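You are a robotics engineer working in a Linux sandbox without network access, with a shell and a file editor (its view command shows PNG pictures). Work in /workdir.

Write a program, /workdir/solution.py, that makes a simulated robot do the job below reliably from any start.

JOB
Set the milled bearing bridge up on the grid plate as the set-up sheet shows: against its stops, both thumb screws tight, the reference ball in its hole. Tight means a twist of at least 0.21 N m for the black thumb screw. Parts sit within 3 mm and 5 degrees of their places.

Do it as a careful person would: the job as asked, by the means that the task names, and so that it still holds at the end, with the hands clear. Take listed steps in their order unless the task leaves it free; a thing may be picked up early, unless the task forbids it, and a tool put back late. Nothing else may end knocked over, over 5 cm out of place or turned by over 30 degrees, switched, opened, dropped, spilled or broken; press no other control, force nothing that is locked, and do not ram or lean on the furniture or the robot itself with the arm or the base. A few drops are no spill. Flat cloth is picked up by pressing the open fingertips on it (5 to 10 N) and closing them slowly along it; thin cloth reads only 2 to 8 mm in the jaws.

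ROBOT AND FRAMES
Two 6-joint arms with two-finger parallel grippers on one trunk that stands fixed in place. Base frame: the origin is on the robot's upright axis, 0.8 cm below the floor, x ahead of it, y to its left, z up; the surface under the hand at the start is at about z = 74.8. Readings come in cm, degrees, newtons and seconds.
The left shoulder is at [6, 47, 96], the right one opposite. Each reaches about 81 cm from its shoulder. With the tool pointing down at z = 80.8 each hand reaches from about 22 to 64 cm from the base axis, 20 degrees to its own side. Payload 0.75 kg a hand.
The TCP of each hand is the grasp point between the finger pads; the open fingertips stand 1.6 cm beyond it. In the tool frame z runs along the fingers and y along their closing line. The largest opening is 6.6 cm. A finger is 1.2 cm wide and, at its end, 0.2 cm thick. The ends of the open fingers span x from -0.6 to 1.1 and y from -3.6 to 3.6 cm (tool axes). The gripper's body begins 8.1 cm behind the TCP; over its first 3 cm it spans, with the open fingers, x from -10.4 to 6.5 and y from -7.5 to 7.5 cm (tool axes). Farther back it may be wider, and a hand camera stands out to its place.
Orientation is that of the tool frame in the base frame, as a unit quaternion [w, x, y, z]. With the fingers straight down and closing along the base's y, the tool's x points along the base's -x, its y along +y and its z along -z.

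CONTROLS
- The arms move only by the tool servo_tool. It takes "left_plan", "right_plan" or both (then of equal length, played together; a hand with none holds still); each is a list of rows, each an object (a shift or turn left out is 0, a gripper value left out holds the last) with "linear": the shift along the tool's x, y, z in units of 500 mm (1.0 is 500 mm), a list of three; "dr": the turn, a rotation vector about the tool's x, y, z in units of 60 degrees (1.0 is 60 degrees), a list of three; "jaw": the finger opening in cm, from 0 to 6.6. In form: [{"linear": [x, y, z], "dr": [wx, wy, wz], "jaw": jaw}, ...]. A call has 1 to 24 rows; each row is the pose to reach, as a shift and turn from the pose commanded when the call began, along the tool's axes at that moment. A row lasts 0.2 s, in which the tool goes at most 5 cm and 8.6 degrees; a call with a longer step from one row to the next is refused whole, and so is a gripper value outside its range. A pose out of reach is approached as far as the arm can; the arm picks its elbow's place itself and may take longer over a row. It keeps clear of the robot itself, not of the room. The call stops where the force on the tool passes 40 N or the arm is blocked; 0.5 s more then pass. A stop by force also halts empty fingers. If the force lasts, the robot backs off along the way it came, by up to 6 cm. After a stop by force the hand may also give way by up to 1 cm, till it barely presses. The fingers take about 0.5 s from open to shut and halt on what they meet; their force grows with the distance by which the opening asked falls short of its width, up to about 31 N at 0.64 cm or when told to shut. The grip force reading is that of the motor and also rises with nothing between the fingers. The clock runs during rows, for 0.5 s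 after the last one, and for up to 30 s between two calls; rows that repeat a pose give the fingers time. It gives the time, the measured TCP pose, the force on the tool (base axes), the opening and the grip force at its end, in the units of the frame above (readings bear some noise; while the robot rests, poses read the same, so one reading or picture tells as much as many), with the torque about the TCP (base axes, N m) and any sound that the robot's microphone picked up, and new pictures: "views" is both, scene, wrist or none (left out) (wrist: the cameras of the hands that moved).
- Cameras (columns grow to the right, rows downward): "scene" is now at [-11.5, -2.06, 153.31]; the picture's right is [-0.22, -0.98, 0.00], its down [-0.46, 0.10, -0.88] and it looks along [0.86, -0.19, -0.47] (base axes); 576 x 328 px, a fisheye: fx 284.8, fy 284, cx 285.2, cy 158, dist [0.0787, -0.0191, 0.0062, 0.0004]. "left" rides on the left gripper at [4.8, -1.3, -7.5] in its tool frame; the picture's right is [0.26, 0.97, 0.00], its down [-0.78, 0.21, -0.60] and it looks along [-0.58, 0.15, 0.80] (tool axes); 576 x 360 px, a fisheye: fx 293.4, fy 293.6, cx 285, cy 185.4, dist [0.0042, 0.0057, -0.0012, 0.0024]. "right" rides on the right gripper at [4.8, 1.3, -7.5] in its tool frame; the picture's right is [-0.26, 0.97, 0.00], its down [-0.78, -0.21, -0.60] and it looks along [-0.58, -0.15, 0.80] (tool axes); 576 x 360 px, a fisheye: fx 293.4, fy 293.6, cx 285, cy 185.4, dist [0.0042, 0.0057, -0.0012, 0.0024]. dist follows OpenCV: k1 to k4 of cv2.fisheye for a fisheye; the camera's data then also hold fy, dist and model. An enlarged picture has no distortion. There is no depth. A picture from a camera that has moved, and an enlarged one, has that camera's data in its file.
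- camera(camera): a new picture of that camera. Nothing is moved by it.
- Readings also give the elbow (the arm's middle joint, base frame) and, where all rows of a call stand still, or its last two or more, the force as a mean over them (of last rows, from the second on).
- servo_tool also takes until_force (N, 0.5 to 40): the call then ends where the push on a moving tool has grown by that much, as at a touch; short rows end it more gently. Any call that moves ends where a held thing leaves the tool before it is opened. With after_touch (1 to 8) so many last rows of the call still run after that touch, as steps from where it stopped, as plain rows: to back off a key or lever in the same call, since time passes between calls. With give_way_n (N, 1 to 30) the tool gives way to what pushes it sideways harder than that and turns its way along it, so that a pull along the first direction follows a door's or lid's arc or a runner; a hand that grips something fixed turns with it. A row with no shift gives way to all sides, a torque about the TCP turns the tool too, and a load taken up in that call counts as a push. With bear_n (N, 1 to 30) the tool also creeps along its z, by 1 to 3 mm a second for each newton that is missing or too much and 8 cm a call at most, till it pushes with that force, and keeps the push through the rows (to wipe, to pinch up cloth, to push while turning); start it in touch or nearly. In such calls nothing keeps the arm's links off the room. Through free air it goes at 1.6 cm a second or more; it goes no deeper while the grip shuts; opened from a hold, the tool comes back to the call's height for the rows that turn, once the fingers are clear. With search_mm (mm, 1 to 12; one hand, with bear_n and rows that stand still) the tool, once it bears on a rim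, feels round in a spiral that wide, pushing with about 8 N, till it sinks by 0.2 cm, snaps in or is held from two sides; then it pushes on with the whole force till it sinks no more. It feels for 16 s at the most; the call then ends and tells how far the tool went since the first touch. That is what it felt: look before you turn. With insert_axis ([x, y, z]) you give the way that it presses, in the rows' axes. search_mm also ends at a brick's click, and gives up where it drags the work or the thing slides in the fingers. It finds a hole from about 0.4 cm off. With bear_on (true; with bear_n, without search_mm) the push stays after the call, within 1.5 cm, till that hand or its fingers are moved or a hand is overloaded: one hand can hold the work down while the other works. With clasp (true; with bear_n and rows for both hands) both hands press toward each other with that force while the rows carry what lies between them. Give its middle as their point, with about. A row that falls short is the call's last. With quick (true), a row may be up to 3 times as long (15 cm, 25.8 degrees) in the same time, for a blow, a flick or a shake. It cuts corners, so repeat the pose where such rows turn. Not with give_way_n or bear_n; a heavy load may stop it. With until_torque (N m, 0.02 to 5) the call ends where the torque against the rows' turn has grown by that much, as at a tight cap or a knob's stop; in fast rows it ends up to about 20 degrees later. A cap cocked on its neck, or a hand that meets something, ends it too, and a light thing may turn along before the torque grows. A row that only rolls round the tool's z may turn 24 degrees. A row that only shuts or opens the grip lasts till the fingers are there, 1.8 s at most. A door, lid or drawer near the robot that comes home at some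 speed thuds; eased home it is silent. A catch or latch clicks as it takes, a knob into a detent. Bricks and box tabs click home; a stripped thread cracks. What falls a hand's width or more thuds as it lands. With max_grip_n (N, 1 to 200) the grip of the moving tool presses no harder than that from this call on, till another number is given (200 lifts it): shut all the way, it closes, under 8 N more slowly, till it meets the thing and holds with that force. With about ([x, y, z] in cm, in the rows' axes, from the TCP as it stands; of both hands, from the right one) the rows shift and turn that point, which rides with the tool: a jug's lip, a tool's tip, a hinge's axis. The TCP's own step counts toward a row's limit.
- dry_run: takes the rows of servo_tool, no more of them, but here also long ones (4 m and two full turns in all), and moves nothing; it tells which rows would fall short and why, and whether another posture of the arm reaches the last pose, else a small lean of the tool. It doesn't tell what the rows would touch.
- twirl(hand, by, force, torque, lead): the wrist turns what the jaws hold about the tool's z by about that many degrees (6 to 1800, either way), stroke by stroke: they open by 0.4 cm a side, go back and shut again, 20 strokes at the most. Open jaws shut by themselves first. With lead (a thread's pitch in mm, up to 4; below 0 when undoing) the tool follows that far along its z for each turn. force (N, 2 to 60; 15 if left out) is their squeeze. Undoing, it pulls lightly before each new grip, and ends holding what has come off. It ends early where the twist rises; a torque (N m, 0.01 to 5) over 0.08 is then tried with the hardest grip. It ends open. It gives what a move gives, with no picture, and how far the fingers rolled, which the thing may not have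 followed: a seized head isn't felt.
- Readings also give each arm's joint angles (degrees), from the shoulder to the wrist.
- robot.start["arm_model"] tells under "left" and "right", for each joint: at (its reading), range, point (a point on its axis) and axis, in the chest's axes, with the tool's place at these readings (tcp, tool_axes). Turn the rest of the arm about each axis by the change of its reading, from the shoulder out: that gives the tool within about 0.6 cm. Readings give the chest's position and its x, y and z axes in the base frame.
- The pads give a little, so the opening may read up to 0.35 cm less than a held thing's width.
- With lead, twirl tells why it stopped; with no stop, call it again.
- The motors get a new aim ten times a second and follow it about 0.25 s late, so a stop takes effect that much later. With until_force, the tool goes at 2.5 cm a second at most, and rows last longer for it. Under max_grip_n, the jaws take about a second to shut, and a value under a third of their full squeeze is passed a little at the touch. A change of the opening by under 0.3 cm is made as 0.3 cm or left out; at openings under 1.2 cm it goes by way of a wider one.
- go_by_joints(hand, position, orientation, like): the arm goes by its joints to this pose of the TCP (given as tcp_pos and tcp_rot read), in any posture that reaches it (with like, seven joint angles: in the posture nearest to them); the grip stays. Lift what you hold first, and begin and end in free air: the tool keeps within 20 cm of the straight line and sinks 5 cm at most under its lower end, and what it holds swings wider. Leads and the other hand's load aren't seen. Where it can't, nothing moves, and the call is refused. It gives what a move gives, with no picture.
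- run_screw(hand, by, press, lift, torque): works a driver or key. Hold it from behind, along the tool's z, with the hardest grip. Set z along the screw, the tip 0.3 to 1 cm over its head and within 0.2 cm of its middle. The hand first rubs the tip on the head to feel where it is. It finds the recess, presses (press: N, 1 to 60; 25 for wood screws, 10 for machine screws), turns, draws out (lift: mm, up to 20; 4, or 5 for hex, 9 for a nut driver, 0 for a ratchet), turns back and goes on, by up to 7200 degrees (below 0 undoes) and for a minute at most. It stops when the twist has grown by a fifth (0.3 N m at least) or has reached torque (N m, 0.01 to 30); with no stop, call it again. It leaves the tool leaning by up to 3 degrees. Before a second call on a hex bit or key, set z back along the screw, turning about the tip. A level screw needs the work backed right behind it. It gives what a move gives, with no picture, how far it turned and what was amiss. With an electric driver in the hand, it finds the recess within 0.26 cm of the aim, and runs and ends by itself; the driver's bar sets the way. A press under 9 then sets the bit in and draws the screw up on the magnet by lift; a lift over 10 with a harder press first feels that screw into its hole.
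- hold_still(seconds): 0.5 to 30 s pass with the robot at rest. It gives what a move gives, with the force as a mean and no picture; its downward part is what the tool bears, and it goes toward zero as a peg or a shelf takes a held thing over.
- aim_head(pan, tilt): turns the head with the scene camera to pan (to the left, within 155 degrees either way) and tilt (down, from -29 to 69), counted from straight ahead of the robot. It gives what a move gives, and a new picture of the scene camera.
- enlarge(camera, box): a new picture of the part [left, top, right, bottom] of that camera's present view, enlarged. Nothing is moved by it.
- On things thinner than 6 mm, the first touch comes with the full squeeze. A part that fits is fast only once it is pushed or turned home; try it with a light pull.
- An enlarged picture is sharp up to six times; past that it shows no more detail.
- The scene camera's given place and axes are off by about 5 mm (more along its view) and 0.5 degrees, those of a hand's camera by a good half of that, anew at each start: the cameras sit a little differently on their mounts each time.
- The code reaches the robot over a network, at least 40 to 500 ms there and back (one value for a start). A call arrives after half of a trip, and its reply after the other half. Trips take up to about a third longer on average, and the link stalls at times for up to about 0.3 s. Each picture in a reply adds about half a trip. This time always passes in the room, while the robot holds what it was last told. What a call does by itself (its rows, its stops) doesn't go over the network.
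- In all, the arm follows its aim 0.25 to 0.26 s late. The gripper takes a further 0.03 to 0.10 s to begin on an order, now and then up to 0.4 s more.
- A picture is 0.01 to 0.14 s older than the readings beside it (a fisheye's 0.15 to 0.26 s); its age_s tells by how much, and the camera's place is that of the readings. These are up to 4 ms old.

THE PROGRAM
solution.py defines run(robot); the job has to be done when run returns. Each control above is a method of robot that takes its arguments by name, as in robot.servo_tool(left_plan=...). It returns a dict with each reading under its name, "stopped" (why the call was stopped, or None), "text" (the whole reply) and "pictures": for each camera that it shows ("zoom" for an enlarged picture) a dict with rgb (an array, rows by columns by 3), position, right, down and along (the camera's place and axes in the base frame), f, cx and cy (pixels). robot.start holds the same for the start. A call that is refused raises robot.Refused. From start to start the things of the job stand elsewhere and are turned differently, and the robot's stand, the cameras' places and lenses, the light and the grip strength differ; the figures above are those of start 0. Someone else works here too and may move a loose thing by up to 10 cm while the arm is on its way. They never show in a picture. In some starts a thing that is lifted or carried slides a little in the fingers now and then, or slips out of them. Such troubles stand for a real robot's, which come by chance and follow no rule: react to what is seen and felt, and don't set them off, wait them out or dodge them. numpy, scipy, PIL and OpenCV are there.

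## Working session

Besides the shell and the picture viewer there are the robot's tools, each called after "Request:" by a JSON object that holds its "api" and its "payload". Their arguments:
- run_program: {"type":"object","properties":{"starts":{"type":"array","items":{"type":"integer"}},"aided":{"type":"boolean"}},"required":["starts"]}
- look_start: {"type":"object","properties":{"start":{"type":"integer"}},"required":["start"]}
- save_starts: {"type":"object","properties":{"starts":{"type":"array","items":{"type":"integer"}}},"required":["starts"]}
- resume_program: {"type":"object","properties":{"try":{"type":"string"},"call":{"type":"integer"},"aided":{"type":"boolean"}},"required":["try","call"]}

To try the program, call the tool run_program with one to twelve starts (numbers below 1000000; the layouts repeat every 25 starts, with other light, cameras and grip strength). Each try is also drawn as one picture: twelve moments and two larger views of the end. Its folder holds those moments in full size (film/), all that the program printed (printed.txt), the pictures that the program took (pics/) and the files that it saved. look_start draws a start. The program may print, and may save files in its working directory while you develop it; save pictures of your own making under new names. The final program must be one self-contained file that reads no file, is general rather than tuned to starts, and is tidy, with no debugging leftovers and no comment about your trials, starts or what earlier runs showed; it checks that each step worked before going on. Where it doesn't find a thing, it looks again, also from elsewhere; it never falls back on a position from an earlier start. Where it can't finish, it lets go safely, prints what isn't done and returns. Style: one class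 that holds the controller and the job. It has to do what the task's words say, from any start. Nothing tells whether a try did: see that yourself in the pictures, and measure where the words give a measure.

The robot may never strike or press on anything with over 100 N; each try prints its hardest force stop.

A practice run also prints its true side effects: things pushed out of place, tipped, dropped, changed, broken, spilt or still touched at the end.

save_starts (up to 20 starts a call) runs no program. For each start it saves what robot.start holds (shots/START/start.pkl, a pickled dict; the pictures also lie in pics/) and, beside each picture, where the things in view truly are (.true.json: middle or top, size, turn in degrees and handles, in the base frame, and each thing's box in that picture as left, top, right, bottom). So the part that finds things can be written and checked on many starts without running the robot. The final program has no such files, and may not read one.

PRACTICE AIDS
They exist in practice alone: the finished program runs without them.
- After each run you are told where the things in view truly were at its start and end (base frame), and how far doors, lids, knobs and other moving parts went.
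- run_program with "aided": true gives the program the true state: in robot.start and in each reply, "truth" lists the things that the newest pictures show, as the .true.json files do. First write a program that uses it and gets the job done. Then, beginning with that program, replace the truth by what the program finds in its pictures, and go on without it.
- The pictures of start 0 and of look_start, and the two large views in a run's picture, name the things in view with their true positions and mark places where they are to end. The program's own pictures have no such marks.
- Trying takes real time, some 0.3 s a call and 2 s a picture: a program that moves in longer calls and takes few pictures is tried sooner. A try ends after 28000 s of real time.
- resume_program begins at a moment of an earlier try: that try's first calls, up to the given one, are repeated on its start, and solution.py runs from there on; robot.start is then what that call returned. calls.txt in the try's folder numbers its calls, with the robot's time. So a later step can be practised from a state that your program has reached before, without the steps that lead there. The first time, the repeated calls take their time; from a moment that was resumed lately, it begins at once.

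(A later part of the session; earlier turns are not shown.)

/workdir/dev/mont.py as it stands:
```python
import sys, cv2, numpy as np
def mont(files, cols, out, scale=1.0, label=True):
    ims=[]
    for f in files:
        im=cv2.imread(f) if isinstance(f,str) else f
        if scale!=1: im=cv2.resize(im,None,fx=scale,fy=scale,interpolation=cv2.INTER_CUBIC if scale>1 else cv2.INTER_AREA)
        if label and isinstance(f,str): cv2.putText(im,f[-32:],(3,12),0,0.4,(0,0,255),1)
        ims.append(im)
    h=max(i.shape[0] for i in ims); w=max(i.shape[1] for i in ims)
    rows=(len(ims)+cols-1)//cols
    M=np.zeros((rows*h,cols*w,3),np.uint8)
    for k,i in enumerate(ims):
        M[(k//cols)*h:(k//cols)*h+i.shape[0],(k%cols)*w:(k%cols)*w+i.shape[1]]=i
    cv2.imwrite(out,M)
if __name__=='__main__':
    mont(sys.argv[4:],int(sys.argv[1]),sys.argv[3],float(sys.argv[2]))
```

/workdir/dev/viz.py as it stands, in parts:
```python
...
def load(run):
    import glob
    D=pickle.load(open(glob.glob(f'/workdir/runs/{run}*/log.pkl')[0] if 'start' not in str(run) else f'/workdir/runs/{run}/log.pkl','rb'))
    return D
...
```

```bash
cd /workdir && ls runs/024_start2 runs/024_start2/film; cat runs/024_start2/printed.txt | head; grep -v "stroke" runs/024_start2/trace.txt | cut -c1-220
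```

```text
runs/024_start2:
calls.txt
cp_0.pkl
cp_1.pkl
cp_10.pkl
cp_11.pkl
cp_2.pkl
cp_3.pkl
cp_4.pkl
cp_5.pkl
cp_6.pkl
cp_7.pkl
cp_8.pkl
cp_9.pkl
cp_p.pkl
film
film.png
log.pkl
pics
printed.txt
solution.py
trace.txt

runs/024_start2/film:
00_0s.png
01_51s.png
02_84s.png
03_145s.png
04_218s.png
05_352s.png
06_485s.png
07_716s.png
08_842s.png
09_1041s.png
10_1222s.png
11_1475s.png
  #43 found scene support [-29.65   1.49  -0.31   0.     0.    -2.33] [-33.85  -3.33  -0.3    0.     0.     1.48] [-25.44  -3.33  -0.31   0.     0.     0.93]
  #43 found scene pin [-25.43   1.46  -0.31   0.     0.     0.24] [-29.65  -3.34  -0.31   0.     0.    -1.6 ] [-33.85   1.47  -0.32   0.     0.     0.09]
  #43 found scene ball [-21.25   1.51  -0.3    0.     0.     0.32]
  #44 found scene clamp [21.47  5.74 -0.29  0.    0.   -0.41] [21.48  0.36 -0.3   0.    0.   -0.13]
  #44 found scene screw [35.07  5.7   3.4   0.    0.   -0.42] [35.06  0.28  3.39  0.    0.   -0.05]
  #44 found scene bridge [ 28.09 -15.8   -2.06   0.     0.    33.16]
plate [ 57.05  -4.3   75.96   0.     0.   -82.82] [7, 7]
CHECKPOINT p call 44 t 107.6
#44 TAKE support left tilt 38 width 1.6 cost 0.4 [-29.6   1.5  -0.3   0.    0.   -2.3]
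   fit[0] spot support pose [-29.65   1.34  -0.41] d [-0.   -0.14 -0.1 ] [ 0.2 -0.1 -0.6] merit 0.95
  #48 settle [-0.07 -0.08 -0.19] turn [-0.1  0.2 -0.1] q [-10.  46.  76. -44.  63. 111.] gap 3.0 F [ 1.  3. -1.]
  #49 sink [-0.02  0.03  0.05] gap 3.0 F [-2. -3. -2.]
  #50 jaws 0 [ 0.07 -0.08  0.02] gap 1.46 F [-2. -3. -1.]
#51 PUT support [-4.5  0.   0.   0.   0.   0. ]
   grid (26, 0.15) shift [0.02 0.09 0.07]
   fit[1] hand support pose [-4.43  0.09  2.81] d [-0.02  0.05  0.08] [-0.7 -0.4 -0.4] merit 0.92
  #58 settle [-0.2  -0.13 -0.26] [ 0.19 -0.01  0.14] [0.05 0.05 0.05] turn [ 0.1 -0.  -0.1] q [-43.  58.  54.   2.  30.  -0.] gap 1.46 F [ 1.  1. -2.]
  #59 sink [0.26 0.3  0.54] gap 1.44 F [12. 10. -1.]
  #60 jaws 2.7 [-0.13 -0.09 -0.2 ] gap 2.74 F [11. 10. -2.]
   fit[2] spot support pose [-4.53  0.01  0.01] d [-0.02  0.01  0.01] [0.1 0.  0.1] merit 0.97
CHECKPOINT 0 call 62 t 160.1
#62 TAKE support left tilt 30 width 1.6 cost 0.1 [-33.9  -3.3  -0.3   0.    0.    1.5]
   fit[3] spot support pose [-33.87  -3.52  -0.36] d [-0.02 -0.19 -0.06] [-0.   0.  -1.6] merit 0.94
  #66 settle [ 0.05  0.01 -0.06] turn [ 0.1 -0.   0. ] q [-13.  28. 108. -46.  33.  90.] gap 3.04 F [-0. -0. -0.]
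  #67 sink [0.03 0.11 0.19] gap 3.04 F [ 2.  5. -1.]
  #68 jaws 0 [0.08 0.01 0.01] gap 1.46 F [1. 2. 0.]
#69 PUT support [-7.5 -6.   0.   0.   0.   0. ]
   grid (19, 0.11) shift [0.01 0.06 0.07]
   fit[4] hand support pose [-7.38 -5.92  2.89] d [-0.02  0.07  0.05] [-0.3  0.  -0.3] merit 0.95
  #75 settle [-0.15  0.17 -0.09] [ 0.11 -0.02  0.11] turn [ 0.1 -0.1 -0.1] q [-46.  48.  70.   4.  33.  -4.] gap 1.46 F [-0.  1. -1.]
  #76 sink [-0.08  0.06  0.13] gap 1.46 F [-6. -4.  2.]
  #77 jaws 2.8 [ 0.01 -0.   -0.  ] gap 2.76 F [-4. -3.  0.]
   fit[5] spot support pose [-7.48 -5.96  0.01] d [0.02 0.04 0.01] [ 0.3 -0.  -0.1] merit 0.98
#79 TAKE support right tilt 38 width 1.6 cost 0.4 [-7.5 -6.   0.   0.3 -0.  -0.1]
   fit[6] spot support pose [-7.47 -6.    0.04] d [ 0.01 -0.05  0.03] [ 0.1  0.2 -0.1] merit 0.98
  #86 settle [0.02 0.07 0.05] turn [ 0.1  0.2 -0.2] q [47. 54. 62.  1. 30.  0.] gap 3.0 F [-6.  7. -3.]
  #87 sink [-0.07  0.04  0.11] gap 3.0 F [-9. 12. -3.]
  #88 jaws 0 [ 0.03 -0.06 -0.1 ] gap 1.46 F [-12.  16.  -0.]
#89 PUT support [4.5 0.  0.  0.  0.  0. ]
   grid (24, 0.25) shift [-0.01 -0.01  0.02]
   fit[7] hand support pose [4.38 0.05 2.41] d [-0.02 -0.06 -0.02] [0.  0.1 0.2] merit 0.95
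  #93 settle [-0.02  0.03 -0.14] turn [-0.1 -0.2  0.1] q [ 33.  51.  68.  22.  29. -30.] gap 1.46 F [-1.  3. -2.]
  #94 sink [-0.04  0.08  0.14] gap 1.46 F [ 2. -3.  0.]
  #95 jaws 2.8 [0.01 0.07 0.08] gap 2.76 F [-2.  2. -2.]
   fit[8] spot support pose [ 4.47 -0.01  0.04] d [-0.03 -0.01  0.04] [0.2 0.2 0.1] merit 0.98
CHECKPOINT 1 call 97 t 243.3
#97 TAKE support left tilt 38 width 1.6 cost 0.4 [-25.4  -3.3  -0.3   0.    0.    0.9]
   fit[9] spot support pose [-25.36  -3.47  -0.28] d [ 0.09 -0.15  0.03] [ 0.   0.3 -1.4] merit 0.94
  #103 settle [ 0.07 -0.04 -0.12] turn [-0.2 -0.   0. ] q [ -44.   46.   77.   44.   66. -111.] gap 3.06 F [ 9.  7. -2.]
  #104 sink [0.06 0.09 0.2 ] gap 3.06 F [-1.  2. -1.]
  #105 jaws 0 [-0.09 -0.03 -0.04] gap 1.46 F [2. 3. 0.]
#106 PUT support [-1.5 -3.   0.   0.   0.   0. ]
   grid (23, 0.22) shift [0.02 0.06 0.04]
   fit[10] hand support pose [-1.53 -2.96  2.77] d [-0.01 -0.08  0.01] [0.3 0.7 0. ] merit 0.93
  #113 settle [0.11 0.08 0.16] [-0.09 -0.25 -0.41] [-0.09  0.06  0.15] turn [ 0.   0.  -0.2] q [-46.  59.  52.   4.  32.  -5.] gap 1.46 F [-2. -2. -2.]
  #114 sink [0.3  0.2  0.52] gap 1.46 F [22. 16. -5.]
  #115 jaws 2.8 [-0.02  0.02 -0.  ] gap 2.76 F [-4. -3. -0.]
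   fit[11] spot support pose [-1.45 -2.95 -0.01] d [ 0.05  0.05 -0.01] [0.1 0.1 0.5] merit 0.98
CHECKPOINT 2 call 117 t 293.9
#117 TAKE pin left tilt 38 width 1.2 cost 0.4 [-25.4   1.5  -0.3   0.    0.    0.2]
   fit[12] spot pin pose [-25.42   1.31  -0.38] d [ 0.02 -0.15 -0.07] [-0.2  0.2  0. ] merit 0.94
  #121 settle [-0.07  0.06 -0.07] turn [ 0.  -0.1  0.1] q [-36.  37.  91.  51.  35. -80.] gap 2.76 F [-3. -4. -0.]
  #122 sink [0.16 0.08 0.19] gap 2.76 F [ 3.  4. -2.]
  #123 jaws 0 [-0.01  0.   -0.  ] gap 1.07 F [-0.  1.  0.]
#124 PUT pin [-4.5  3.   0.   0.   0.   0. ]
   grid (22, 0.2) shift [0.02 0.06 0.1 ]
   fit[13] hand pin pose [-4.63  2.94  2.53] d [-0.01 -0.07  0.03] [0.1 0.2 0.2] merit 0.96
  #131 settle [0.08 0.19 0.19] [ 0.12 -0.16 -0.43] [-0.03  0.07  0.15] turn [ 0.1  0.1 -0. ] q [-40.  63.  41.  -3.  39.   7.] gap 1.07 F [-10. -12.  -2.]
  #132 sink [0.11 0.02 0.13] gap 1.07 F [ 9.  9. -2.]
  #133 jaws 2.4 [-0.07 -0.05 -0.09] gap 2.37 F [11.  9. -2.]
   fit[14] spot pin pose [-4.48  3.04  0.03] d [0.03 0.04 0.03] [-0.2  0.2 -0.3] merit 0.96
CHECKPOINT 3 call 135 t 335.0
#135 TAKE pin left tilt 30 width 1.2 cost 0.1 [-29.6  -3.3  -0.3   0.    0.   -1.6]
   fit[15] spot pin pose [-29.68  -3.48  -0.43] d [-0.02 -0.13 -0.11] [-0.3  0.7 -0.4] merit 0.93
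  #139 settle [ 0.03  0.12 -0.08] turn [ 0.1 -0.1 -0. ] q [-18.  29. 102. -38.  35.  78.] gap 2.67 F [-3. -7. -2.]
  #140 sink [ 0.   -0.02  0.11] gap 2.67 F [ 1.  1. -0.]
  #141 jaws 0 [ 0.01 -0.   -0.  ] gap 1.07 F [ 0. -3.  1.]
#142 PUT pin [-4.5 -6.   0.   0.   0.   0. ]
   grid (18, 0.16) shift [0.   0.05 0.02]
   fit[16] hand pin pose [-4.56 -6.04  2.58] d [ 0.04 -0.    0.05] [ 0.  -0.5  0.2] merit 0.96
  #147 settle [0.03 0.21 0.23] [-0.05 -0.08 -0.13] turn [ 0.  -0.3  0.1] q [-47.  53.  58.   4.  42.  -5.] gap 1.07 F [-7. -4. -1.]
  #148 sink [ 0.01 -0.04  0.17] gap 1.07 F [-3. -1. -1.]
  #149 jaws 2.4 [0.08 0.05 0.04] gap 2.37 F [ 5.  4. -0.]
   fit[17] spot pin pose [-4.48 -5.93 -0.02] d [ 0.02  0.06 -0.02] [ 0.3 -0.  -0.3] merit 0.98
#151 TAKE pin right tilt 38 width 1.2 cost 0.4 [-4.5 -5.9 -0.   0.3 -0.  -0.3]
   fit[18] spot pin pose [-4.48 -5.99 -0.01] d [-0.   -0.05  0.01] [-0.3 -0.  -0.4] merit 0.98
  #158 settle [ 0.14  0.1  -0.11] turn [0.  0.  0.4] q [ 43.  49.  67.  19.  32. -26.] gap 2.76 F [-1.  2. -1.]
  #159 sink [-0.06 -0.05 -0.04] gap 2.76 F [-6.  8. -2.]
  #160 jaws 0 [-0.04  0.03  0.04] gap 1.07 F [-5.  6.  0.]
#161 PUT pin [4.5 3.  0.  0.  0.  0. ]
   grid (15, 0.43) shift [-0.   -0.03 -0.  ]
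   fit[19] hand pin pose [4.43 3.22 2.67] d [0.   0.06 0.06] [1.7 1.9 0.2] merit 0.95
  #166 settle [0.13 0.09 0.02] [ 0.09  0.1  -0.03] turn [-0.   0.2  0.2] q [34. 57. 53.  2. 38. -3.] gap 1.07 F [ 1.  0. -1.]
  #167 sink [-0.16  0.07  0.08] gap 1.07 F [ 2. -1. -1.]
  #168 jaws 2.4 [ 0.01 -0.03 -0.02] gap 2.37 F [ 1. -3. -2.]
   fit[20] spot pin pose [ 4.45  3.06 -0.  ] d [-0.05  0.06 -0.  ] [-0.   0.   0.4] merit 0.97
CHECKPOINT 4 call 170 t 420.6
#170 TAKE pin left tilt 30 width 1.2 cost 0.1 [-33.8   1.5  -0.3   0.    0.    0.1]
   fit[21] spot pin pose [-33.92   1.29  -0.4 ] d [-0.05 -0.13 -0.09] [-2.1  0.7 -0. ] merit 0.93
  #176 settle [0.17 0.16 0.02] turn [0.3 0.1 0.1] q [-12.  31.  97. -34.  36.  68.] gap 2.67 F [-3. -8.  0.]
  #177 sink [-0.   -0.03 -0.01] gap 2.67 F [-3. -6. -0.]
  #178 jaws 0 [-0.05  0.09  0.04] gap 1.05 F [-2. -4. -0.]
#179 PUT pin [-7.5 -3.   0.   0.   0.   0. ]
   grid (21, 0.18) shift [0.01 0.05 0.04]
   fit[22] hand pin pose [-7.3  -2.92  2.78] d [ 0.07 -0.04  0.07] [ 0.5 -0.8  0.3] merit 0.95
  #186 settle [0.11 0.02 0.  ] [-0.13 -0.05 -0.06] [-0.03 -0.02  0.  ] turn [-0.2  0.2  0.1] q [-43.  51.  61.  -0.  39.   3.] gap 1.05 F [10.  8. -2.]
  #187 sink [0.02 0.01 0.08] gap 1.07 F [ 7.  4. -1.]
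  #188 jaws 2.4 [ 0.02 -0.    0.01] gap 2.37 F [ 0. -1. -1.]
   fit[23] spot pin pose [-7.48 -2.96 -0.04] d [ 0.02  0.04 -0.04] [ 0.2  0.  -0.2] merit 0.98
CHECKPOINT 5 call 190 t 469.2
#190 TAKE bridge right tilt 30 width 4.4 cost 0.1 [ 28.1 -15.8  -2.1   0.    0.   33.2]
   fit[24] spot bridge pose [ 27.99 -15.85  -2.11] d [-0.09 -0.05 -0.05] [-0.1  0.2  0.1] merit 0.79
  #196 settle [-0.1  -0.03 -0.01] turn [ 0.1 -0.2 -0.1] q [   2.   30.  108.   45.   49. -111.] gap 5.76 F [-0. -2. -1.]
  #197 sink [-0.03 -0.08  0.01] gap 5.76 F [ 0. -2. -2.]
  #198 jaws 0 [ 0.03  0.08 -0.02] gap 4.36 F [1. 3. 0.]
#199 PUT bridge [-0.  -0.5  2.   0.   0.   0. ]
   grid (5, 0.08) shift [0. 0. 0.]
   fit[25] hand bridge pose [ 0.29 -0.87  5.59] d [-0.04 -0.05  0.05] [-0.   0.4 -0.3] merit 0.78
  #204 settle [-0.02  0.07  0.02] turn [ 0.1  0.2 -0.2] q [ 36.  52.  54.   9.  48. -16.] gap 4.36 F [  6. -13.  -4.]
  #205 sink [0.03 0.05 0.08] gap 4.36 F [  7. -13.  -4.]
  #206 settle [0.05 0.02 0.04] turn [ 0.1 -0.1  0.3] q [ 36.  55.  52.   9.  47. -15.] gap 4.36 F [ 4. -6. -4.]
  #207 sink [-0.03 -0.06  0.02] gap 4.36 F [-5.  9. -4.]
   gaps held [-0.04 -0.02 -0.  ]
  #208 jaws 5.7 [-0.02  0.1   0.16] gap 5.66 F [ 1. -1. -4.]
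   fit[26] spot bridge pose [-0.02 -0.51  2.04] d [ 0.02 -0.02  0.04] [ 0.6 -0.4 -1.3] merit 0.79
   gaps seen [-0.03 -0.08  0.11] True
CHECKPOINT 6 call 210 t 516.9
#210 TAKE clamp right tilt 30 width 2.0 cost 0.1 [21.5  0.4 -0.3  0.   0.  -0.1]
   fit[27] spot clamp pose [21.34  0.33 -0.18] d [-0.12 -0.03  0.1 ] [0.3 0.7 0.1] merit 0.81
  #214 settle [-0.1  -0.25 -0.16] [ 0.    0.07 -0.15] turn [ 0.2 -0.3  0.1] q [ 10.  59.  44.  33.  81. -94.] gap 3.35 F [  1. -13.  -1.]
  #215 sink [-0.09 -0.04 -0.27] gap 3.35 F [-1. 11. -4.]
  #216 jaws 0 [0. 0. 0.] gap 1.95 F [ 0. 11.  0.]
#217 PUT clamp [ -7.5  -6.    0.    0.    0.  -15. ]
   grid None shift [0. 0. 0.]
   fit[28] hand clamp pose [-7.36 -5.99  2.56] d [-0.   -0.06 -0.01] [ 0.5 -0.4  0.3] merit 0.86
  #223 settle [-0.22  0.06  0.31] [-0.11 -0.04  0.06] turn [ 0.4  0.  -0.1] q [ 41.  62.  39.  25.  62. -50.] gap 1.95 F [ 3. -5. -2.]
  #224 sink [0.05 0.05 0.11] gap 1.95 F [-10.  17.  -0.]
  #225 jaws 3.2 [-0.    0.01 -0.1 ] gap 3.25 F [  8. -13.  -1.]
   fit[29] spot clamp pose [-7.46 -6.02  0.1 ] d [ 0.12 -0.05 -0.04] [1.2 3.2 0.2] merit 0.80
#227 TAKE clamp left tilt 38 width 2.0 cost 0.4 [ -7.5  -6.    0.1   0.8   3.3 -14.8]
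   fit[30] spot clamp pose [-7.52 -5.98  0.05] d [-0.04  0.05 -0.07] [0.1 0.6 0.3] merit 0.82
  #234 settle [0.11 0.16 0.08] turn [ 0.4 -0.3  0.1] q [-37.  57.  48. -33.  62.  75.] gap 3.35 F [-7. -9. -2.]
  #235 sink [ 0.   -0.16 -0.04] gap 3.35 F [-4. -4. -2.]
  #236 jaws 0 [0.02 0.07 0.14] gap 1.95 F [-10. -10.   0.]
#237 PUT clamp [-10.5   0.    0.    0.    0.    0. ]
   grid (11, 0.08) shift [0.05 0.04 0.09]
   fit[31] hand clamp pose [-10.56  -0.17   2.55] d [-0.08 -0.08 -0.03] [1.1 0.8 0.2] merit 0.67
   fit[32] hand clamp pose [-10.4   -0.17   2.58] d [ 0.02 -0.15  0.07] [ 1.9 -1.2 -1.1] merit 0.85
  #243 settle [0.11 0.01 0.29] [0.11 0.12 0.21] [-0.04 -0.07 -0.48] turn [0.2 0.1 0.2] q [-31.  59.  46. -35.  58.  67.] gap 1.95 F [-2. -3.  0.]
  #244 sink [-0.03  0.03  0.09] gap 1.95 F [4. 5. 0.]
  #245 jaws 3.2 [0. 0. 0.] gap 3.25 F [ 4.  5. -2.]
   fit[33] spot clamp pose [-10.48   0.03   0.  ] d [0.02 0.03 0.01] [ 0.2 -0.1  0.3] merit 0.82
CHECKPOINT 7 call 247 t 609.4
#247 TAKE clamp right tilt 30 width 6.3 cost 1.1 [21.5  5.7 -0.3  0.   0.  -0.4]
   fit[34] spot clamp pose [21.4   5.77 -0.18] d [-0.06  0.03  0.1 ] [0.9 0.4 0.5] merit 0.81
  #253 settle [0.   0.06 0.12] turn [-0.   0.  -0.1] q [20. 49. 64. -9. 40. 20.] gap 6.6 F [-3. 11. -2.]
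  #254 sink [0.05 0.   0.07] gap 6.6 F [ 0.  1. -2.]
  #255 jaws 0 [-0.01  0.03  0.02] gap 6.2 F [-2. 10.  0.]
#256 PUT clamp [ 7.5 -6.   0.   0.   0.  60. ]
   grid (9, 0.1) shift [-0.01  0.02 -0.  ]
   fit[35] hand clamp pose [ 7.55 -5.83  2.7 ] d [0.01 0.05 0.05] [0.3 0.  0.4] merit 0.82
  #261 settle [0.02 0.05 0.07] turn [0.1 0.1 0.3] q [ 28.  43.  73.  29.  46. -55.] gap 6.2 F [-2.  5. -2.]
  #262 sink [-0.02  0.03  0.1 ] gap 6.2 F [ 1. -3.  0.]
  #263 jaws 6.6 [-0.   -0.03  0.05] gap 6.6 F [-2.  4.  1.]
   fit[36] spot clamp pose [ 7.45 -5.91  0.09] d [ 0.05  0.14 -0.06] [-2.7  3.  -0.7] merit 0.80
#265 TAKE clamp right tilt 38 width 2.0 cost 2.4 [ 7.4 -5.9  0.1 -0.9  4.1 59.2]
   fit[37] spot clamp pose [ 7.54 -6.01  0.03] d [ 0.06 -0.08 -0.06] [-0.6 -1.1  0.3] merit 0.81
  #269 settle [ 0.01 -0.15 -0.06] turn [-0.1  0.  -0. ] q [ 45.  50.  63. -37.  63.  86.] gap 3.41 F [ 0.  1. -2.]
  #270 sink [ 0.1  -0.07 -0.21] gap 3.41 F [ 3. -3. -2.]
  #271 jaws 0 [-0.07  0.08  0.03] gap 1.92 F [-13.  13.   0.]
#272 PUT clamp [ 10.5   0.    0.    0.    0.  180. ]
   grid (10, 0.15) shift [ 0.05 -0.08 -0.01]
   fit[38] hand clamp pose [10.33 -0.24  2.35] d [-0.01  0.01  0.02] [0.  0.3 0.4] merit 0.86
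  #280 settle [ 0.05 -0.12 -0.58] [-0.24 -0.02  0.3 ] [ 0.07 -0.02  0.19] turn [ 0.  -0.1 -0. ] q [ 21.  65.  34.  39.  77. -85.] gap 1.92 F [-2. 17. -2.]
  #281 sink [-0.05 -0.02  0.13] gap 1.92 F [-2.  8. -0.]
  #282 jaws 3.2 [ 0.11 -0.03 -0.06] gap 3.22 F [ 1. -6. -2.]
   fit[39] spot clamp pose [10.46 -0.03  0.03] d [-0.03 -0.04  0.04] [ 0.2  0.3 -0. ] merit 0.80
CHECKPOINT 8 call 284 t 699.2
#284 TAKE screw right tilt 45 width 2.8 cost 0.8 [35.1  5.7  3.4  0.   0.  -0.4]
   fit[40] spot screw pose [34.96  5.8   3.4 ] d [-0.13  0.11  0.  ] [ 0.3  0.8 -0.2] merit 0.75
  #287 settle [-0.07  0.05  0.13] turn [ 0.3  0.1 -0.1] q [  0.  45.  75.  55.  36. -76.] gap 4.22 F [-1. -7. -0.]
  #288 sink [-0.04 -0.06  0.02] gap 4.22 F [ 1.  4. -2.]
  #289 jaws 0 [0.15 0.04 0.02] gap 2.67 F [0. 3. 0.]
#290 PUT screw [-7.5  0.   4.2  0.   0.   0. ]
   grid None shift [0. 0. 0.]
   fit[41] hand screw pose [-4.24 -3.57 10.88] d [ 0.12 -0.1   0.03] [ 1.  -0.6  0.2] merit 0.88
   fit[42] spot clamp pose [-10.45   0.02   0.14] d [ 0.04 -0.03  0.12] [0.9 0.5 0. ] merit 0.76
  #297 settle [0.16 0.07 0.02] [-0.07  0.04  0.07] turn [ 0.  -0.1  0.2] q [43. 57. 44.  7. 39. -6.] gap 2.65 F [ 3. -2. -2.]
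  #298 sink [ 0.05 -0.02 -0.28] gap 2.65 F [ 2. -2. -3.]
  #300 sink [0.06 0.07 0.19] gap 2.65 F [ 6. -7.  0.]
  #301 jaws 4.0 [-0.04 -0.03 -0.  ] gap 3.95 F [-3.  2.  0.]
   fit[43] spot screw pose [-7.54  0.02  4.72] d [-0.03  0.02  0.02] [ 0.1 -0.5 -0.7] merit 0.72
#303 TURN left [76.94  6.94] tilt 38
   fit[44] spot screw pose [-7.48  0.    4.64] d [ 0.06 -0.01 -0.08] [0.4 0.2 0.8] merit 0.68
   fit[45] spot screw pose [-7.48 -0.06  4.67] d [ 0.06 -0.11 -0.04] [-1.5  0.   1. ] merit 0.71
  #310 settle [0.08 0.06 0.02] turn [-0.2 -0.2  0.3] q [-48.  56.  47.  31.  54. -55.] gap 4.15 F [-5. -4. -2.]
  #311 sink [0.01 0.04 0.07] gap 4.15 F [-11.  -7.  -2.]
   !!#376 servo_tool stopped in row 4 (left hand): the torque grew by the amount asked; the commanded pose is now the measured one ['stopped in row 4 (left hand): the torque grew by the amount asked; the commanded pose i
  #377 jaws 4.2 [-0.06 -0.04 -0.05] gap 4.15 F [-7. -5.  0.]
   !!#381 servo_tool stopped in row 4 (left hand): the torque grew by the amount asked; the commanded pose is now the measured one ['stopped in row 4 (left hand): the torque grew by the amount asked; the commanded pose i
  #382 jaws 4.2 [-0.03 -0.03 -0.01] gap 4.25 F [-8. -6. -1.]
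   !!#386 servo_tool stopped in row 5 (left hand): the torque grew by the amount asked; the commanded pose is now the measured one ['stopped in row 5 (left hand): the torque grew by the amount asked; the commanded pose i
  #387 jaws 4.2 [-0.05 -0.04 -0.04] gap 4.15 F [-10.  -7.  -0.]
  #402 jaws 5.5 [-0.17  0.03 -0.05] gap 5.46 F [-3. -2. -1.]
   fit[46] spot screw pose [-7.52 -0.05  4.14] d [-0.02 -0.04 -0.06] [ 0.1  0.2 -0.3] merit 0.71
CHECKPOINT 9 call 404 t 1000.3
#404 TAKE screw right tilt 30 width 2.8 cost 0.1 [35.1  0.3  3.4  0.   0.  -0. ]
   fit[47] spot screw pose [35.03  0.36  3.36] d [-0.03  0.08 -0.03] [ 0.  -0.2  0.1] merit 0.71
  #410 settle [-0.08  0.06 -0.05] turn [-0.2 -0.2 -0.3] q [ 8. 36. 86.  0. 32.  1.] gap 4.25 F [-1.  3. -2.]
  #411 sink [-0.03  0.04  0.09] gap 4.25 F [-1.  2. -0.]
  #412 jaws 0 [0.09 0.01 0.04] gap 2.67 F [ 0. -3. -1.]
#413 PUT screw [7.5 0.  4.2 0.  0.  0. ]
   grid (5, 0.45) shift [0. 0. 0.]
   fit[48] hand screw pose [10.02 -4.04 10.91] d [0.02 0.02 0.1 ] [ 0.9 -0.9  0. ] merit 0.80
   fit[49] spot clamp pose [10.5  -0.07  0.1 ] d [ 0.06 -0.03  0.1 ] [ 0.6  0.7 -0.6] merit 0.77
  #420 settle [ 0.04  0.22 -0.02] [0.02 0.18 0.27] [ 0.04  0.04 -0.08] turn [ 0.2  0.1 -0.2] q [32. 44. 61.  7. 49. -8.] gap 2.67 F [-5.  8. -2.]
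  #421 sink [-0.07  0.19  1.2 ] gap 2.67 F [ 3. -5.  3.]
#421 TROUBLE RuntimeError: the screw did not go down into its place
#423 PUT screw [7.5 0.  4.2 0.  0.  0. ]
   grid None shift [0. 0. 0.]
   fit[50] hand screw pose [ 9.32 -4.28 10.6 ] d [ 0.05 -0.24 -0.03] [-3.7 -0.9  0.3] merit 0.82
   fit[51] spot clamp pose [10.44  0.01  0.15] d [-0.06  0.09  0.05] [ 0.1 -0.  -0.3] merit 0.71
  #428 settle [-0.06  0.02  0.01] turn [ 0.1  0.1 -0.3] q [34. 42. 66. -4. 42. 10.] gap 2.67 F [ 4. -7. -2.]
  #429 sink [ 0.04 -0.06 -0.13] gap 2.67 F [ 5. -9. -3.]
  #431 sink [-0.02  0.04  0.09] gap 2.67 F [ 2. -3. -4.]
  #432 jaws 4.0 [ 0.01  0.01 -0.  ] gap 3.96 F [-0. -2. -2.]
   fit[52] spot screw pose [7.5  0.08 4.64] d [-0.01  0.08 -0.06] [0.3 0.4 0.5] merit 0.73
#434 TURN right [158.15  88.15] tilt 38
   fit[53] spot screw pose [7.43 0.03 4.68] d [-0.03 -0.05  0.04] [-0.1 -1.4 -0.2] merit 0.70
  #437 settle [0.04 0.05 0.  ] turn [-0.  -0.2  0.2] q [ 25.  51.  56.  36.  56. -67.] gap 4.26 F [-1.  6. -2.]
  #438 sink [-0.05 -0.09 -0.04] gap 4.26 F [ 3. -7. -2.]
   !!#500 servo_tool stopped in row 6 (right hand): the torque grew by the amount asked; the commanded pose is now the measured one ['stopped in row 6 (right hand): the torque grew by the amount asked; the commanded pose
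  #501 jaws 4.2 [ 0.04 -0.07 -0.08] gap 4.25 F [ 2. -3.  2.]
   !!#505 servo_tool stopped in row 4 (right hand): the torque grew by the amount asked; the commanded pose is now the measured one ['stopped in row 4 (right hand): the torque grew by the amount asked; the commanded pose
  #506 jaws 4.2 [-0.1  -0.03  0.14] gap 4.25 F [ 2. -7.  1.]
   !!#510 servo_tool stopped in row 5 (right hand): the torque grew by the amount asked; the commanded pose is now the measured one ['stopped in row 5 (right hand): the torque grew by the amount asked; the commanded pose
  #511 jaws 4.2 [-0.14 -0.09  0.11] gap 4.16 F [-1. -2.  2.]
  #529 jaws 5.5 [-0.1  -0.01 -0.  ] gap 5.55 F [ 2. -6.  2.]
   fit[54] spot screw pose [ 7.45 -0.    4.2 ] d [-0.05  0.   -0.  ] [ 0.2 -0.2 -0.2] merit 0.72
CHECKPOINT 10 call 531 t 1355.9
#531 TAKE ball left tilt 30 width 2.4 cost 0.1 [-21.2   1.5  -0.3   0.    0.    0.3]
   fit[55] spot ball pose [-21.24   1.41  -0.33] d [ 0.01 -0.12 -0.03] [0.5 0.1 0.1] merit 0.88
  #538 settle [-0.41 -0.21 -0.16] [-0.27 -0.05 -0.04] turn [-0.1 -0.  -0.2] q [-34.  37.  83.  21.  35. -35.] gap 3.76 F [-3. -4. -2.]
  #539 sink [-0.23  0.27  0.01] gap 3.76 F [ 0. -0. -4.]
  #540 jaws 0 [ 0.01 -0.   -0.01] gap 2.15 F [ 1. -1. -0.]
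#541 PUT ball [-4.5 -6.   0.   0.   0.   0. ]
   grid (7, 0.11) shift [-0.03  0.04  0.05]
   fit[56] hand ball pose [-4.74 -5.45  2.75] d [-0.14  0.13 -0.06] [ 1.3 -2.6 -0.9] merit 0.39
   fit[57] hand ball pose [-4.77 -5.54  2.89] d [-0.27  0.2   0.07] [-2.3 -4.9 -2. ] merit 0.68
   fit[58] hand ball pose [-4.76 -5.59  2.88] d [ 0.01  0.02 -0.02] [-1.5 -0.2 -0.2] merit 0.84
  #549 settle [-0.43 -0.01  0.08] [-0.28  0.24  0.2 ] [ 0.05 -0.18 -0.21] [-0.06  0.05 -0.03] turn [-0.  -0.3 -0.1] q [-50.  54.  53.  15.  48. -13.] gap 2.15 F [-11.  -7.  -2.]
  #550 sink [0.09 0.46 1.2 ] gap 2.15 F [5. 3. 5.]
#550 TROUBLE RuntimeError: the ball did not go down into its place
#552 PUT ball [-4.5 -6.   0.   0.   0.   0. ]
   grid (7, 0.4) shift [-0.02 -0.01 -0.  ]
   fit[59] hand ball pose [-4.44 -6.06  2.56] d [-0.02 -0.02  0.01] [-0.4  0.6  0.2] merit 0.84
  #557 settle [0.12 0.17 0.26] [-0.03 -0.05 -0.25] turn [-0.   0.1  0.2] q [-48.  52.  56.   7.  43.   3.] gap 2.15 F [12.  9. -2.]
  #558 sink [ 0.02 -0.01  0.1 ] gap 2.15 F [-11.  -9.  -1.]
  #559 jaws 3.5 [-0.04  0.01 -0.02] gap 3.45 F [-4. -3. -1.]
   fit[60] spot ball pose [-4.5  -5.92 -0.04] d [-0.01  0.07 -0.04] [ 0.3 -0.2  0.8] merit 0.90
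#561 TAKE ball right tilt 38 width 2.4 cost 0.4 [-4.5 -5.9 -0.   0.3 -0.2  0.8]
   fit[61] spot ball pose [-4.57 -5.89 -0.07] d [-0.04  0.01 -0.04] [ 0.4  0.8 -0.8] merit 0.88
  #568 settle [ 0.08 -0.06 -0.13] turn [-0.2 -0.2 -0.1] q [ 42.  47.  67.  20.  33. -28.] gap 3.85 F [-6.  6. -0.]
  #569 sink [-0.02  0.01  0.11] gap 3.85 F [ 1. -2. -1.]
  #570 jaws 0 [-0.01  0.01  0.02] gap 2.16 F [-5.  8.  0.]
#571 PUT ball [10.5  6.   0.   0.   0.   0. ]
   grid None shift [0. 0. 0.]
   fit[62] hand ball pose [10.35  5.76  2.42] d [ 0.01 -0.02  0.1 ] [-0.5  1.1  0.3] merit 0.83
  #576 settle [0.06 0.04 0.1 ] turn [-0.   0.   0.1] q [30. 55. 54. -4. 36.  6.] gap 2.16 F [-6. 15. -3.]
  #577 sink [-0.06  0.07  0.07] gap 2.16 F [-1.  3. -0.]
  #578 jaws 3.5 [-0.   -0.05 -0.02] gap 3.46 F [ 2. -5. -2.]
   fit[63] spot ball pose [10.5   6.1  -0.04] d [ 0.01  0.08 -0.04] [0.5 0.1 0.1] merit 0.90
CHECKPOINT 11 call 580 t 1474.9
{'go_by_joints': [23, 28.6], 'aim_head': [1, 1.5], 'enlarge': [64, 62.1], 'servo_tool': [459, 1063.6], 'camera': [33, 31.7]} cpu 48
```

```bash
cd /workdir && for s in 3 4 8 9; do echo == $s; grep -v stroke runs/024_start$s/trace.txt | grep -B8 TROUBLE | cut -c1-200; done
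```

```text
== 3
  #63 settle [ 0.09 -0.07 -0.18] turn [-0.1 -0.  -0.1] q [ -38.   48.   75.   32.   81. -132.] gap 3.07 F [-4. -3.  0.]
  #64 sink [0.1  0.04 0.2 ] gap 3.07 F [-8. -6.  1.]
  #65 jaws 0 [ 0.   -0.03  0.01] gap 1.48 F [ 5.  3. -1.]
#66 PUT support [4.5 0.  0.  0.  0.  0. ]
   grid (18, 0.24) shift [0.02 0.01 0.01]
   fit[4] hand support pose [ 4.33 -0.25  2.49] d [-0.08 -0.16  0.04] [0.  0.2 0.1] merit 0.95
  #74 settle [ 0.12 -0.07 -0.05] [ 0.1  -0.21 -0.19] [-0.09  0.06 -0.22] turn [0.  0.2 0.1] q [-42.  63.  45.  -7.  33.  11.] gap 1.48 F [-13.  -9.   1.]
  #75 sink [0.45 0.32 1.17] gap 1.48 F [19. 14.  0.]
#75 TROUBLE RuntimeError: the support did not go down into its place
#77 PUT support [4.5 0.  0.  0.  0.  0. ]
   grid (14, 0.16) shift [-0.02 -0.01 -0.09]
   fit[5] hand support pose [4.51 0.14 2.79] d [-0.01  0.    0.02] [-0.6  0.4 -0. ] merit 0.95
  #81 settle [-0.02 -0.09 -0.07] turn [0.1 0.1 0.2] q [-42.  63.  45.  -7.  32.  11.] gap 1.48 F [10.  7. -4.]
  #82 sink [0.43 0.29 1.11] gap 1.48 F [11.  8.  2.]
#82 TROUBLE RuntimeError: the support did not go down into its place
#84 PUT support [4.5 0.  0.  0.  0.  0. ]
   grid (14, 0.16) shift [-0.01  0.01  0.04]
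   fit[6] hand support pose [4.65 0.25 3.57] d [-0.01 -0.01  0.06] [-0.7  1.1 -0. ] merit 0.83
  #91 settle [-0.11 -0.09 -0.27] [-0.21 -0.1  -0.42] [0.22 0.03 0.36] [-0.03 -0.02 -0.29] turn [-0.2  0.  -0.2] q [-42.  61.  48.  -6.  29.  11.] gap 1.48 F [-14. -10.   1.]
  #92 sink [0.44 0.29 1.18] gap 1.48 F [15. 12.  2.]
#92 TROUBLE RuntimeError: the support did not go down into its place
#94 PUT support [4.5 0.  0.  0.  0.  0. ]
   grid (15, 0.13) shift [ 0.02 -0.01  0.09]
   fit[7] hand support pose [ 4.51 -0.13  2.6 ] d [ 0.   -0.03 -0.05] [-0.4  0.4 -0. ] merit 0.93
  #99 settle [-0.08 -0.12 -0.22] [0.09 0.05 0.3 ] turn [-0.   0.1 -0.2] q [-42.  61.  49.  -6.  27.  11.] gap 1.48 F [16. 10. -4.]
  #100 sink [0.3  0.16 0.98] gap 1.48 F [3. 2. 0.]
#100 TROUBLE RuntimeError: the support did not go down into its place
--
  #542 settle [-0.32 -0.31 -0.21] [-0.13 -0.18 -0.06] turn [-0.3 -0.   0.3] q [-33.  31.  94.  37.  37. -71.] gap 3.77 F [ 2.  2. -0.]
  #543 sink [-0.27  0.13  0.14] gap 3.77 F [ 2.  1. -0.]
  #544 jaws 0 [-0.04  0.02  0.01] gap 2.15 F [-3. -3. -0.]
#545 PUT ball [ 1.5 -6.   0.   0.   0.   0. ]
   grid (6, 0.11) shift [0.01 0.02 0.01]
   fit[55] hand ball pose [ 1.19 -5.85  2.75] d [-0.22  0.17  0.11] [-3.4 -3.3 -1.8] merit 0.87
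  #553 settle [-0.34  0.19 -0.03] [-0.27  0.01 -0.13] [-0.1  -0.27 -0.32] [-0.11  0.08  0.17] turn [-0.1 -0.1  0.1] q [-49.  53.  57.  16.  42. -20.] gap 2.15 F [-11.  -5.  -1.]
  #554 sink [0.17 0.35 1.15] gap 2.15 F [-4. -2.  2.]
#554 TROUBLE RuntimeError: the ball did not go down into its place
== 4
  #47 settle [-0.03 -0.04 -0.11] turn [-0.1  0.   0.1] q [ -7.  49.  73. -45.  63. 109.] gap 3.0 F [ 1.  1. -2.]
  #48 sink [0.04 0.04 0.15] gap 3.0 F [ 0. -2. -2.]
  #49 jaws 0 [ 0.02 -0.03  0.01] gap 1.44 F [-1. -0.  0.]
#50 PUT support [-4.5  0.   0.   0.   0.   0. ]
   grid (20, 0.14) shift [0.05 0.03 0.03]
   fit[1] hand support pose [-4.5   0.05  2.61] d [-0.07  0.    0.04] [-0.4 -0.2 -0.3] merit 0.93
  #55 settle [-0.03 -0.09 -0.01] turn [-0.2  0.2 -0.2] q [-40.  58.  55.  -4.  27.   3.] gap 1.44 F [11. 10. -2.]
  #56 sink [0.43 0.32 1.16] gap 1.44 F [11. 10.  1.]
#56 TROUBLE RuntimeError: the support did not go down into its place
--
  #229 settle [-0.1   0.    0.19] [-0.09 -0.11 -0.04] [-0.01  0.12  0.3 ] turn [0.4 0.3 0.3] q [ 40.  59.  45.  25.  52. -54.] gap 1.95 F [-2.  6. -4.]
  #230 sink [-0.07 -0.01  0.18] gap 1.95 F [-8. 15.  3.]
  #231 jaws 3.2 [-0.03  0.09  0.13] gap 3.28 F [-7. 12. -0.]
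   fit[30] spot clamp pose [-4.42 -5.99  0.09] d [ 0.08 -0.13  0.03] [ 1.4  1.1 -2.7] merit 0.79
#233 TAKE clamp left tilt 38 width 2.0 cost 0.4 [ -4.4  -6.    0.1   1.3   1.3 -17.7]
   fit[31] spot clamp pose [-4.49 -6.07 -0.01] d [ 0.   -0.09 -0.19] [-0.3  2.7 -0.2] merit 0.77
  #240 settle [ 0.05 -0.05 -0.03] turn [ 0.2  0.2 -0.1] q [-36.  67.  29. -34.  69.  71.] gap 3.35 F [ 3.  3. -1.]
  #241 sink [0.23 0.12 0.98] gap 3.35 F [-15. -17.   2.]
#241 TROUBLE RuntimeError: the fingers did not get down round the clamp
--
  #539 settle [-0.1   0.04 -0.04] turn [ 0.1 -0.1  0.2] q [-33.  39.  81.  24.  35. -49.] gap 3.78 F [ 0.  0. -1.]
  #540 sink [-0.08 -0.1  -0.06] gap 3.78 F [-0. -1. -4.]
  #541 jaws 0 [-0.01  0.01  0.01] gap 2.15 F [0. 1. 0.]
#542 PUT ball [-4.5 -6.   0.   0.   0.   0. ]
   grid (6, 0.09) shift [0.02 0.04 0.03]
   fit[58] hand ball pose [-4.86 -6.19  2.41] d [-0.15  0.03  0.12] [-1.3 -1.1 -0.2] merit 0.84
  #548 settle [-0.11  0.28  0.25] [-0.11  0.13  0.14] [0.08 0.09 0.05] turn [ 0.2 -0.5  0.3] q [-45.  51.  61.   3.  38.  -5.] gap 2.15 F [-6. -5. -3.]
  #549 sink [0.21 0.26 1.07] gap 2.15 F [-5. -4.  4.]
#549 TROUBLE RuntimeError: the ball did not go down into its place
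== 8
  #528 settle [-0.05  0.16 -0.1 ] turn [ 0.1 -0.1  0.3] q [-33.  36.  85.  21.  32. -34.] gap 3.76 F [-2. -4. -2.]
  #529 sink [-0.06 -0.2   0.06] gap 3.76 F [-5. -5. -2.]
  #530 jaws 0 [0.   0.03 0.02] gap 2.23 F [3. 3. 1.]
#531 PUT ball [-4.5 -6.   0.   0.   0.   0. ]
   grid (9, 0.17) shift [0.02 0.04 0.02]
   fit[52] hand ball pose [-4.53 -6.34  2.67] d [-0.03 -0.01  0.08] [-0.9 -1.3 -0.1] merit 0.83
  #536 settle [-0.05  0.27 -0.1 ] [ 0.06  0.04 -0.04] turn [ 0.2 -0.1  0.3] q [-46.  49.  63.   5.  40.  -4.] gap 2.22 F [-9. -8. -2.]
  #537 sink [0.11 0.06 1.01] gap 2.18 F [-6. -4.  3.]
#537 TROUBLE RuntimeError: the ball did not go down into its place
== 9
  #101 settle [ 0.14 -0.09 -0.28] turn [-0.5 -0.   0.1] q [-29.  43.  87.  68.  29. -93.] gap 3.05 F [ 3.  3. -1.]
  #102 sink [0.01 0.06 0.12] gap 3.05 F [ 2.  3. -2.]
  #103 jaws 0 [-0.02  0.07  0.07] gap 1.43 F [2. 4. 1.]
#104 PUT support [-1.5 -3.   0.   0.   0.   0. ]
   grid (21, 0.15) shift [ 0.01 -0.06  0.07]
   fit[10] hand support pose [-1.37 -3.14  2.93] d [ 0.07 -0.08  0.08] [1.8 1.3 0.3] merit 0.93
  #109 settle [-0.05 -0.03 -0.16] turn [-0.2 -0.   0.1] q [-44.  63.  47.   2.  26.  -6.] gap 1.46 F [-2. -3. -0.]
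  #110 sink [0.36 0.27 1.2 ] gap 1.46 F [7. 7. 2.]
#110 TROUBLE RuntimeError: the support did not go down into its place
--
  #297 sink [ 0.12 -0.17 -0.12] gap 4.2 F [ 1. -3. -2.]
  #298 jaws 0 [-0.31  0.06  0.08] gap 2.66 F [-3.  6. -0.]
#299 PUT screw [-7.5  0.   4.2  0.   0.   0. ]
   grid None shift [0. 0. 0.]
   fit[43] hand screw pose [-4.6  -3.55 11.09] d [-0.02  0.08  0.1 ] [ 2.4  3.4 -0.1] merit 0.83
   fit[44] spot clamp pose [-10.51   0.04   0.14] d [0.05 0.02 0.15] [ 0.2 -0.2 -0.2] merit 0.72
  #307 settle [ 0.11 -0.01 -0.07] [0.13 0.11 0.42] [-0.06  0.04  0.44] turn [0.2 0.2 0.1] q [43. 65. 26. -1. 47.  2.] gap 2.66 F [-6.  7. -4.]
  #308 sink [-0.17  0.24  1.13] gap 2.66 F [-14.  16.   5.]
#308 TROUBLE RuntimeError: the screw did not go down into its place
```

```bash
cd /workdir && cat dev/viz.py dev/an12.py; python3 - <<'E'
import sys; sys.path.insert(0,'dev')
from viz import *
d=load('024_start3')
e=d['log'][73]; print(e['n'],e['name']); 
for t in e['r']['truth']: print(t)
E
```

```text
import sol, pickle, time, sys
from sol import *
from mont import mont
np.set_printoptions(suppress=True,linewidth=200,precision=3)
def load(run):
    import glob
    D=pickle.load(open(glob.glob(f'/workdir/runs/{run}*/log.pkl')[0] if 'start' not in str(run) else f'/workdir/runs/{run}/log.pkl','rb'))
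    return D
def live(shots):
    import copy
    out=[]
    for s in shots:
        s=copy.copy(s); s.rgb=(cv2.imdecode(s.rgb,1) if s.rgb.ndim<3 else s.rgb).astype(np.float32); out.append(s)
    return out
def draw(shot,things,screens=(),k=1.0,gamma=0.7,flip=None,count=260):
    im=(255*(shot.rgb[...,::-1]/255.)**gamma).astype(np.uint8)
    im=cv2.resize(im,None,fx=k,fy=k,interpolation=cv2.INTER_CUBIC)
    for t in things:
        line=trace(t,shot,[s for s in screens if s is not t],count)
        if len(line.spots)==0: continue
        o,f=edge_offsets(line,2)
        for p,g in zip(line.spots,f&(abs(o)<1.5*(0.4+0.008*line.scale))):
            cv2.circle(im,tuple((((p+.5)*k-.5)*16).astype(int).tolist()),14,(0,255,0) if g else (255,0,255),-1,cv2.LINE_AA,4)
    if flip or (flip is None and shot.camera!='scene'): im=im[::-1,::-1].copy()
    return im
import sys; sys.path.insert(0,'dev')
from viz import *
d=load(sys.argv[1])
a,b=int(sys.argv[2]),int(sys.argv[3])
st=d['state']; arms={x.name:x for x in st['arms']}
aim={}
for e in d['log']:
    kw=e['kw']; r=e['r']
    if e['name']=='go_by_joints':
        n=kw['hand']; w,*xyz=kw['orientation']; aim[n]=frame(kw['position'],Rotation.from_quat([*xyz,w]).as_matrix()); rows=0
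    elif e['name']=='servo_tool':
        n='left' if 'left_plan' in kw else 'right'; row=kw[n+'_plan'][-1]; rows=len(kw[n+'_plan'])
        if n not in aim: continue
        aim[n]=aim[n]@nudge(np.r_[np.array(row['linear'])*50,np.array(row['dr'])*60])
    else: continue
    if a<=e['n']<=b:
        w,*xyz=r[n+'_tcp_rot']; T=frame(r[n+'_tcp_pos'],Rotation.from_quat([*xyz,w]).as_matrix())
        q=backward(frame(-arms[n].shoulder)@T); qa=backward(frame(-arms[n].shoulder)@aim[n])
        tq=weight_torques(q)
        print(e['n'],rows,'q-aim-sag',(q-qa-trailing(tq,0)).round(2),'fr',(trailing(tq,-1)-trailing(tq,0)).round(2),'q',q.round(1),'W',np.r_[r[n+'_wrist_force'],r[n+'_ft_torque']].round(2))
74 servo_tool
{'name': 'blue support', 'centre': [46.1, 35.6, 76.1], 'size': [1.6, 1.6, 3.1], 'yaw': -77.0, 'tilt': 0, 'foot_top_z': [74.5, 77.6]}
{'name': 'red stop pin', 'centre': [47.1, 31.5, 77.1], 'size': [1.2, 1.2, 5.1], 'yaw': -77.0, 'tilt': 0, 'foot_top_z': [74.5, 79.6]}
{'name': 'blue support', 'centre': [58.3, -0.8, 78.0], 'size': [1.6, 1.6, 3.1], 'yaw': 153.0, 'tilt': 0, 'foot_top_z': [76.4, 79.5]}
{'name': 'blue support', 'centre': [56.2, 7.9, 76.3], 'size': [1.6, 1.6, 3.1], 'yaw': -41.0, 'tilt': 0, 'foot_top_z': [74.7, 77.8]}
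{'name': 'reference ball', 'centre': [53.7, 24.5, 78.1], 'size': [2.5, 2.5, 7.0], 'yaw': -77.0, 'tilt': 0, 'foot_top_z': [74.5, 81.6]}
{'name': 'milled bearing bridge', 'centre': [41.0, -17.5, 75.4], 'size': [13.7, 5.8, 3.2], 'yaw': -94.0, 'tilt': 0, 'foot_top_z': [73.8, 77.0]}
{'name': 'yellow clamp', 'centre': [63.0, -19.4, 77.2], 'size': [6.3, 2.0, 5.3], 'yaw': -77.0, 'tilt': 0, 'foot_top_z': [74.5, 79.8]}
{'name': 'yellow clamp', 'centre': [68.2, -18.2, 77.2], 'size': [6.3, 2.0, 5.3], 'yaw': -77.0, 'tilt': 0, 'foot_top_z': [74.5, 79.8]}
{'name': 'black thumb screw', 'centre': [65.6, -30.5, 78.0], 'size': [2.8, 2.8, 6.9], 'yaw': -77.0, 'tilt': 0, 'foot_top_z': [74.5, 81.4]}
{'name': 'black thumb screw', 'centre': [70.8, -29.2, 78.0], 'size': [2.8, 2.8, 6.9], 'yaw': -77.0, 'tilt': 0, 'foot_top_z': [74.5, 81.4]}
{'name': 'leaflet', 'centre': [89.0, -15.2, 87.1], 'size': [42.0, 19.3, 26.5], 'yaw': -89.0, 'tilt': 0, 'foot_top_z': [73.8, 100.4]}
{'name': 'set-up sheet', 'centre': [74.4, 32.4, 87.1], 'size': [42.0, 19.3, 26.5], 'yaw': -62.0, 'tilt': 0, 'foot_top_z': [73.8, 100.4]}
```

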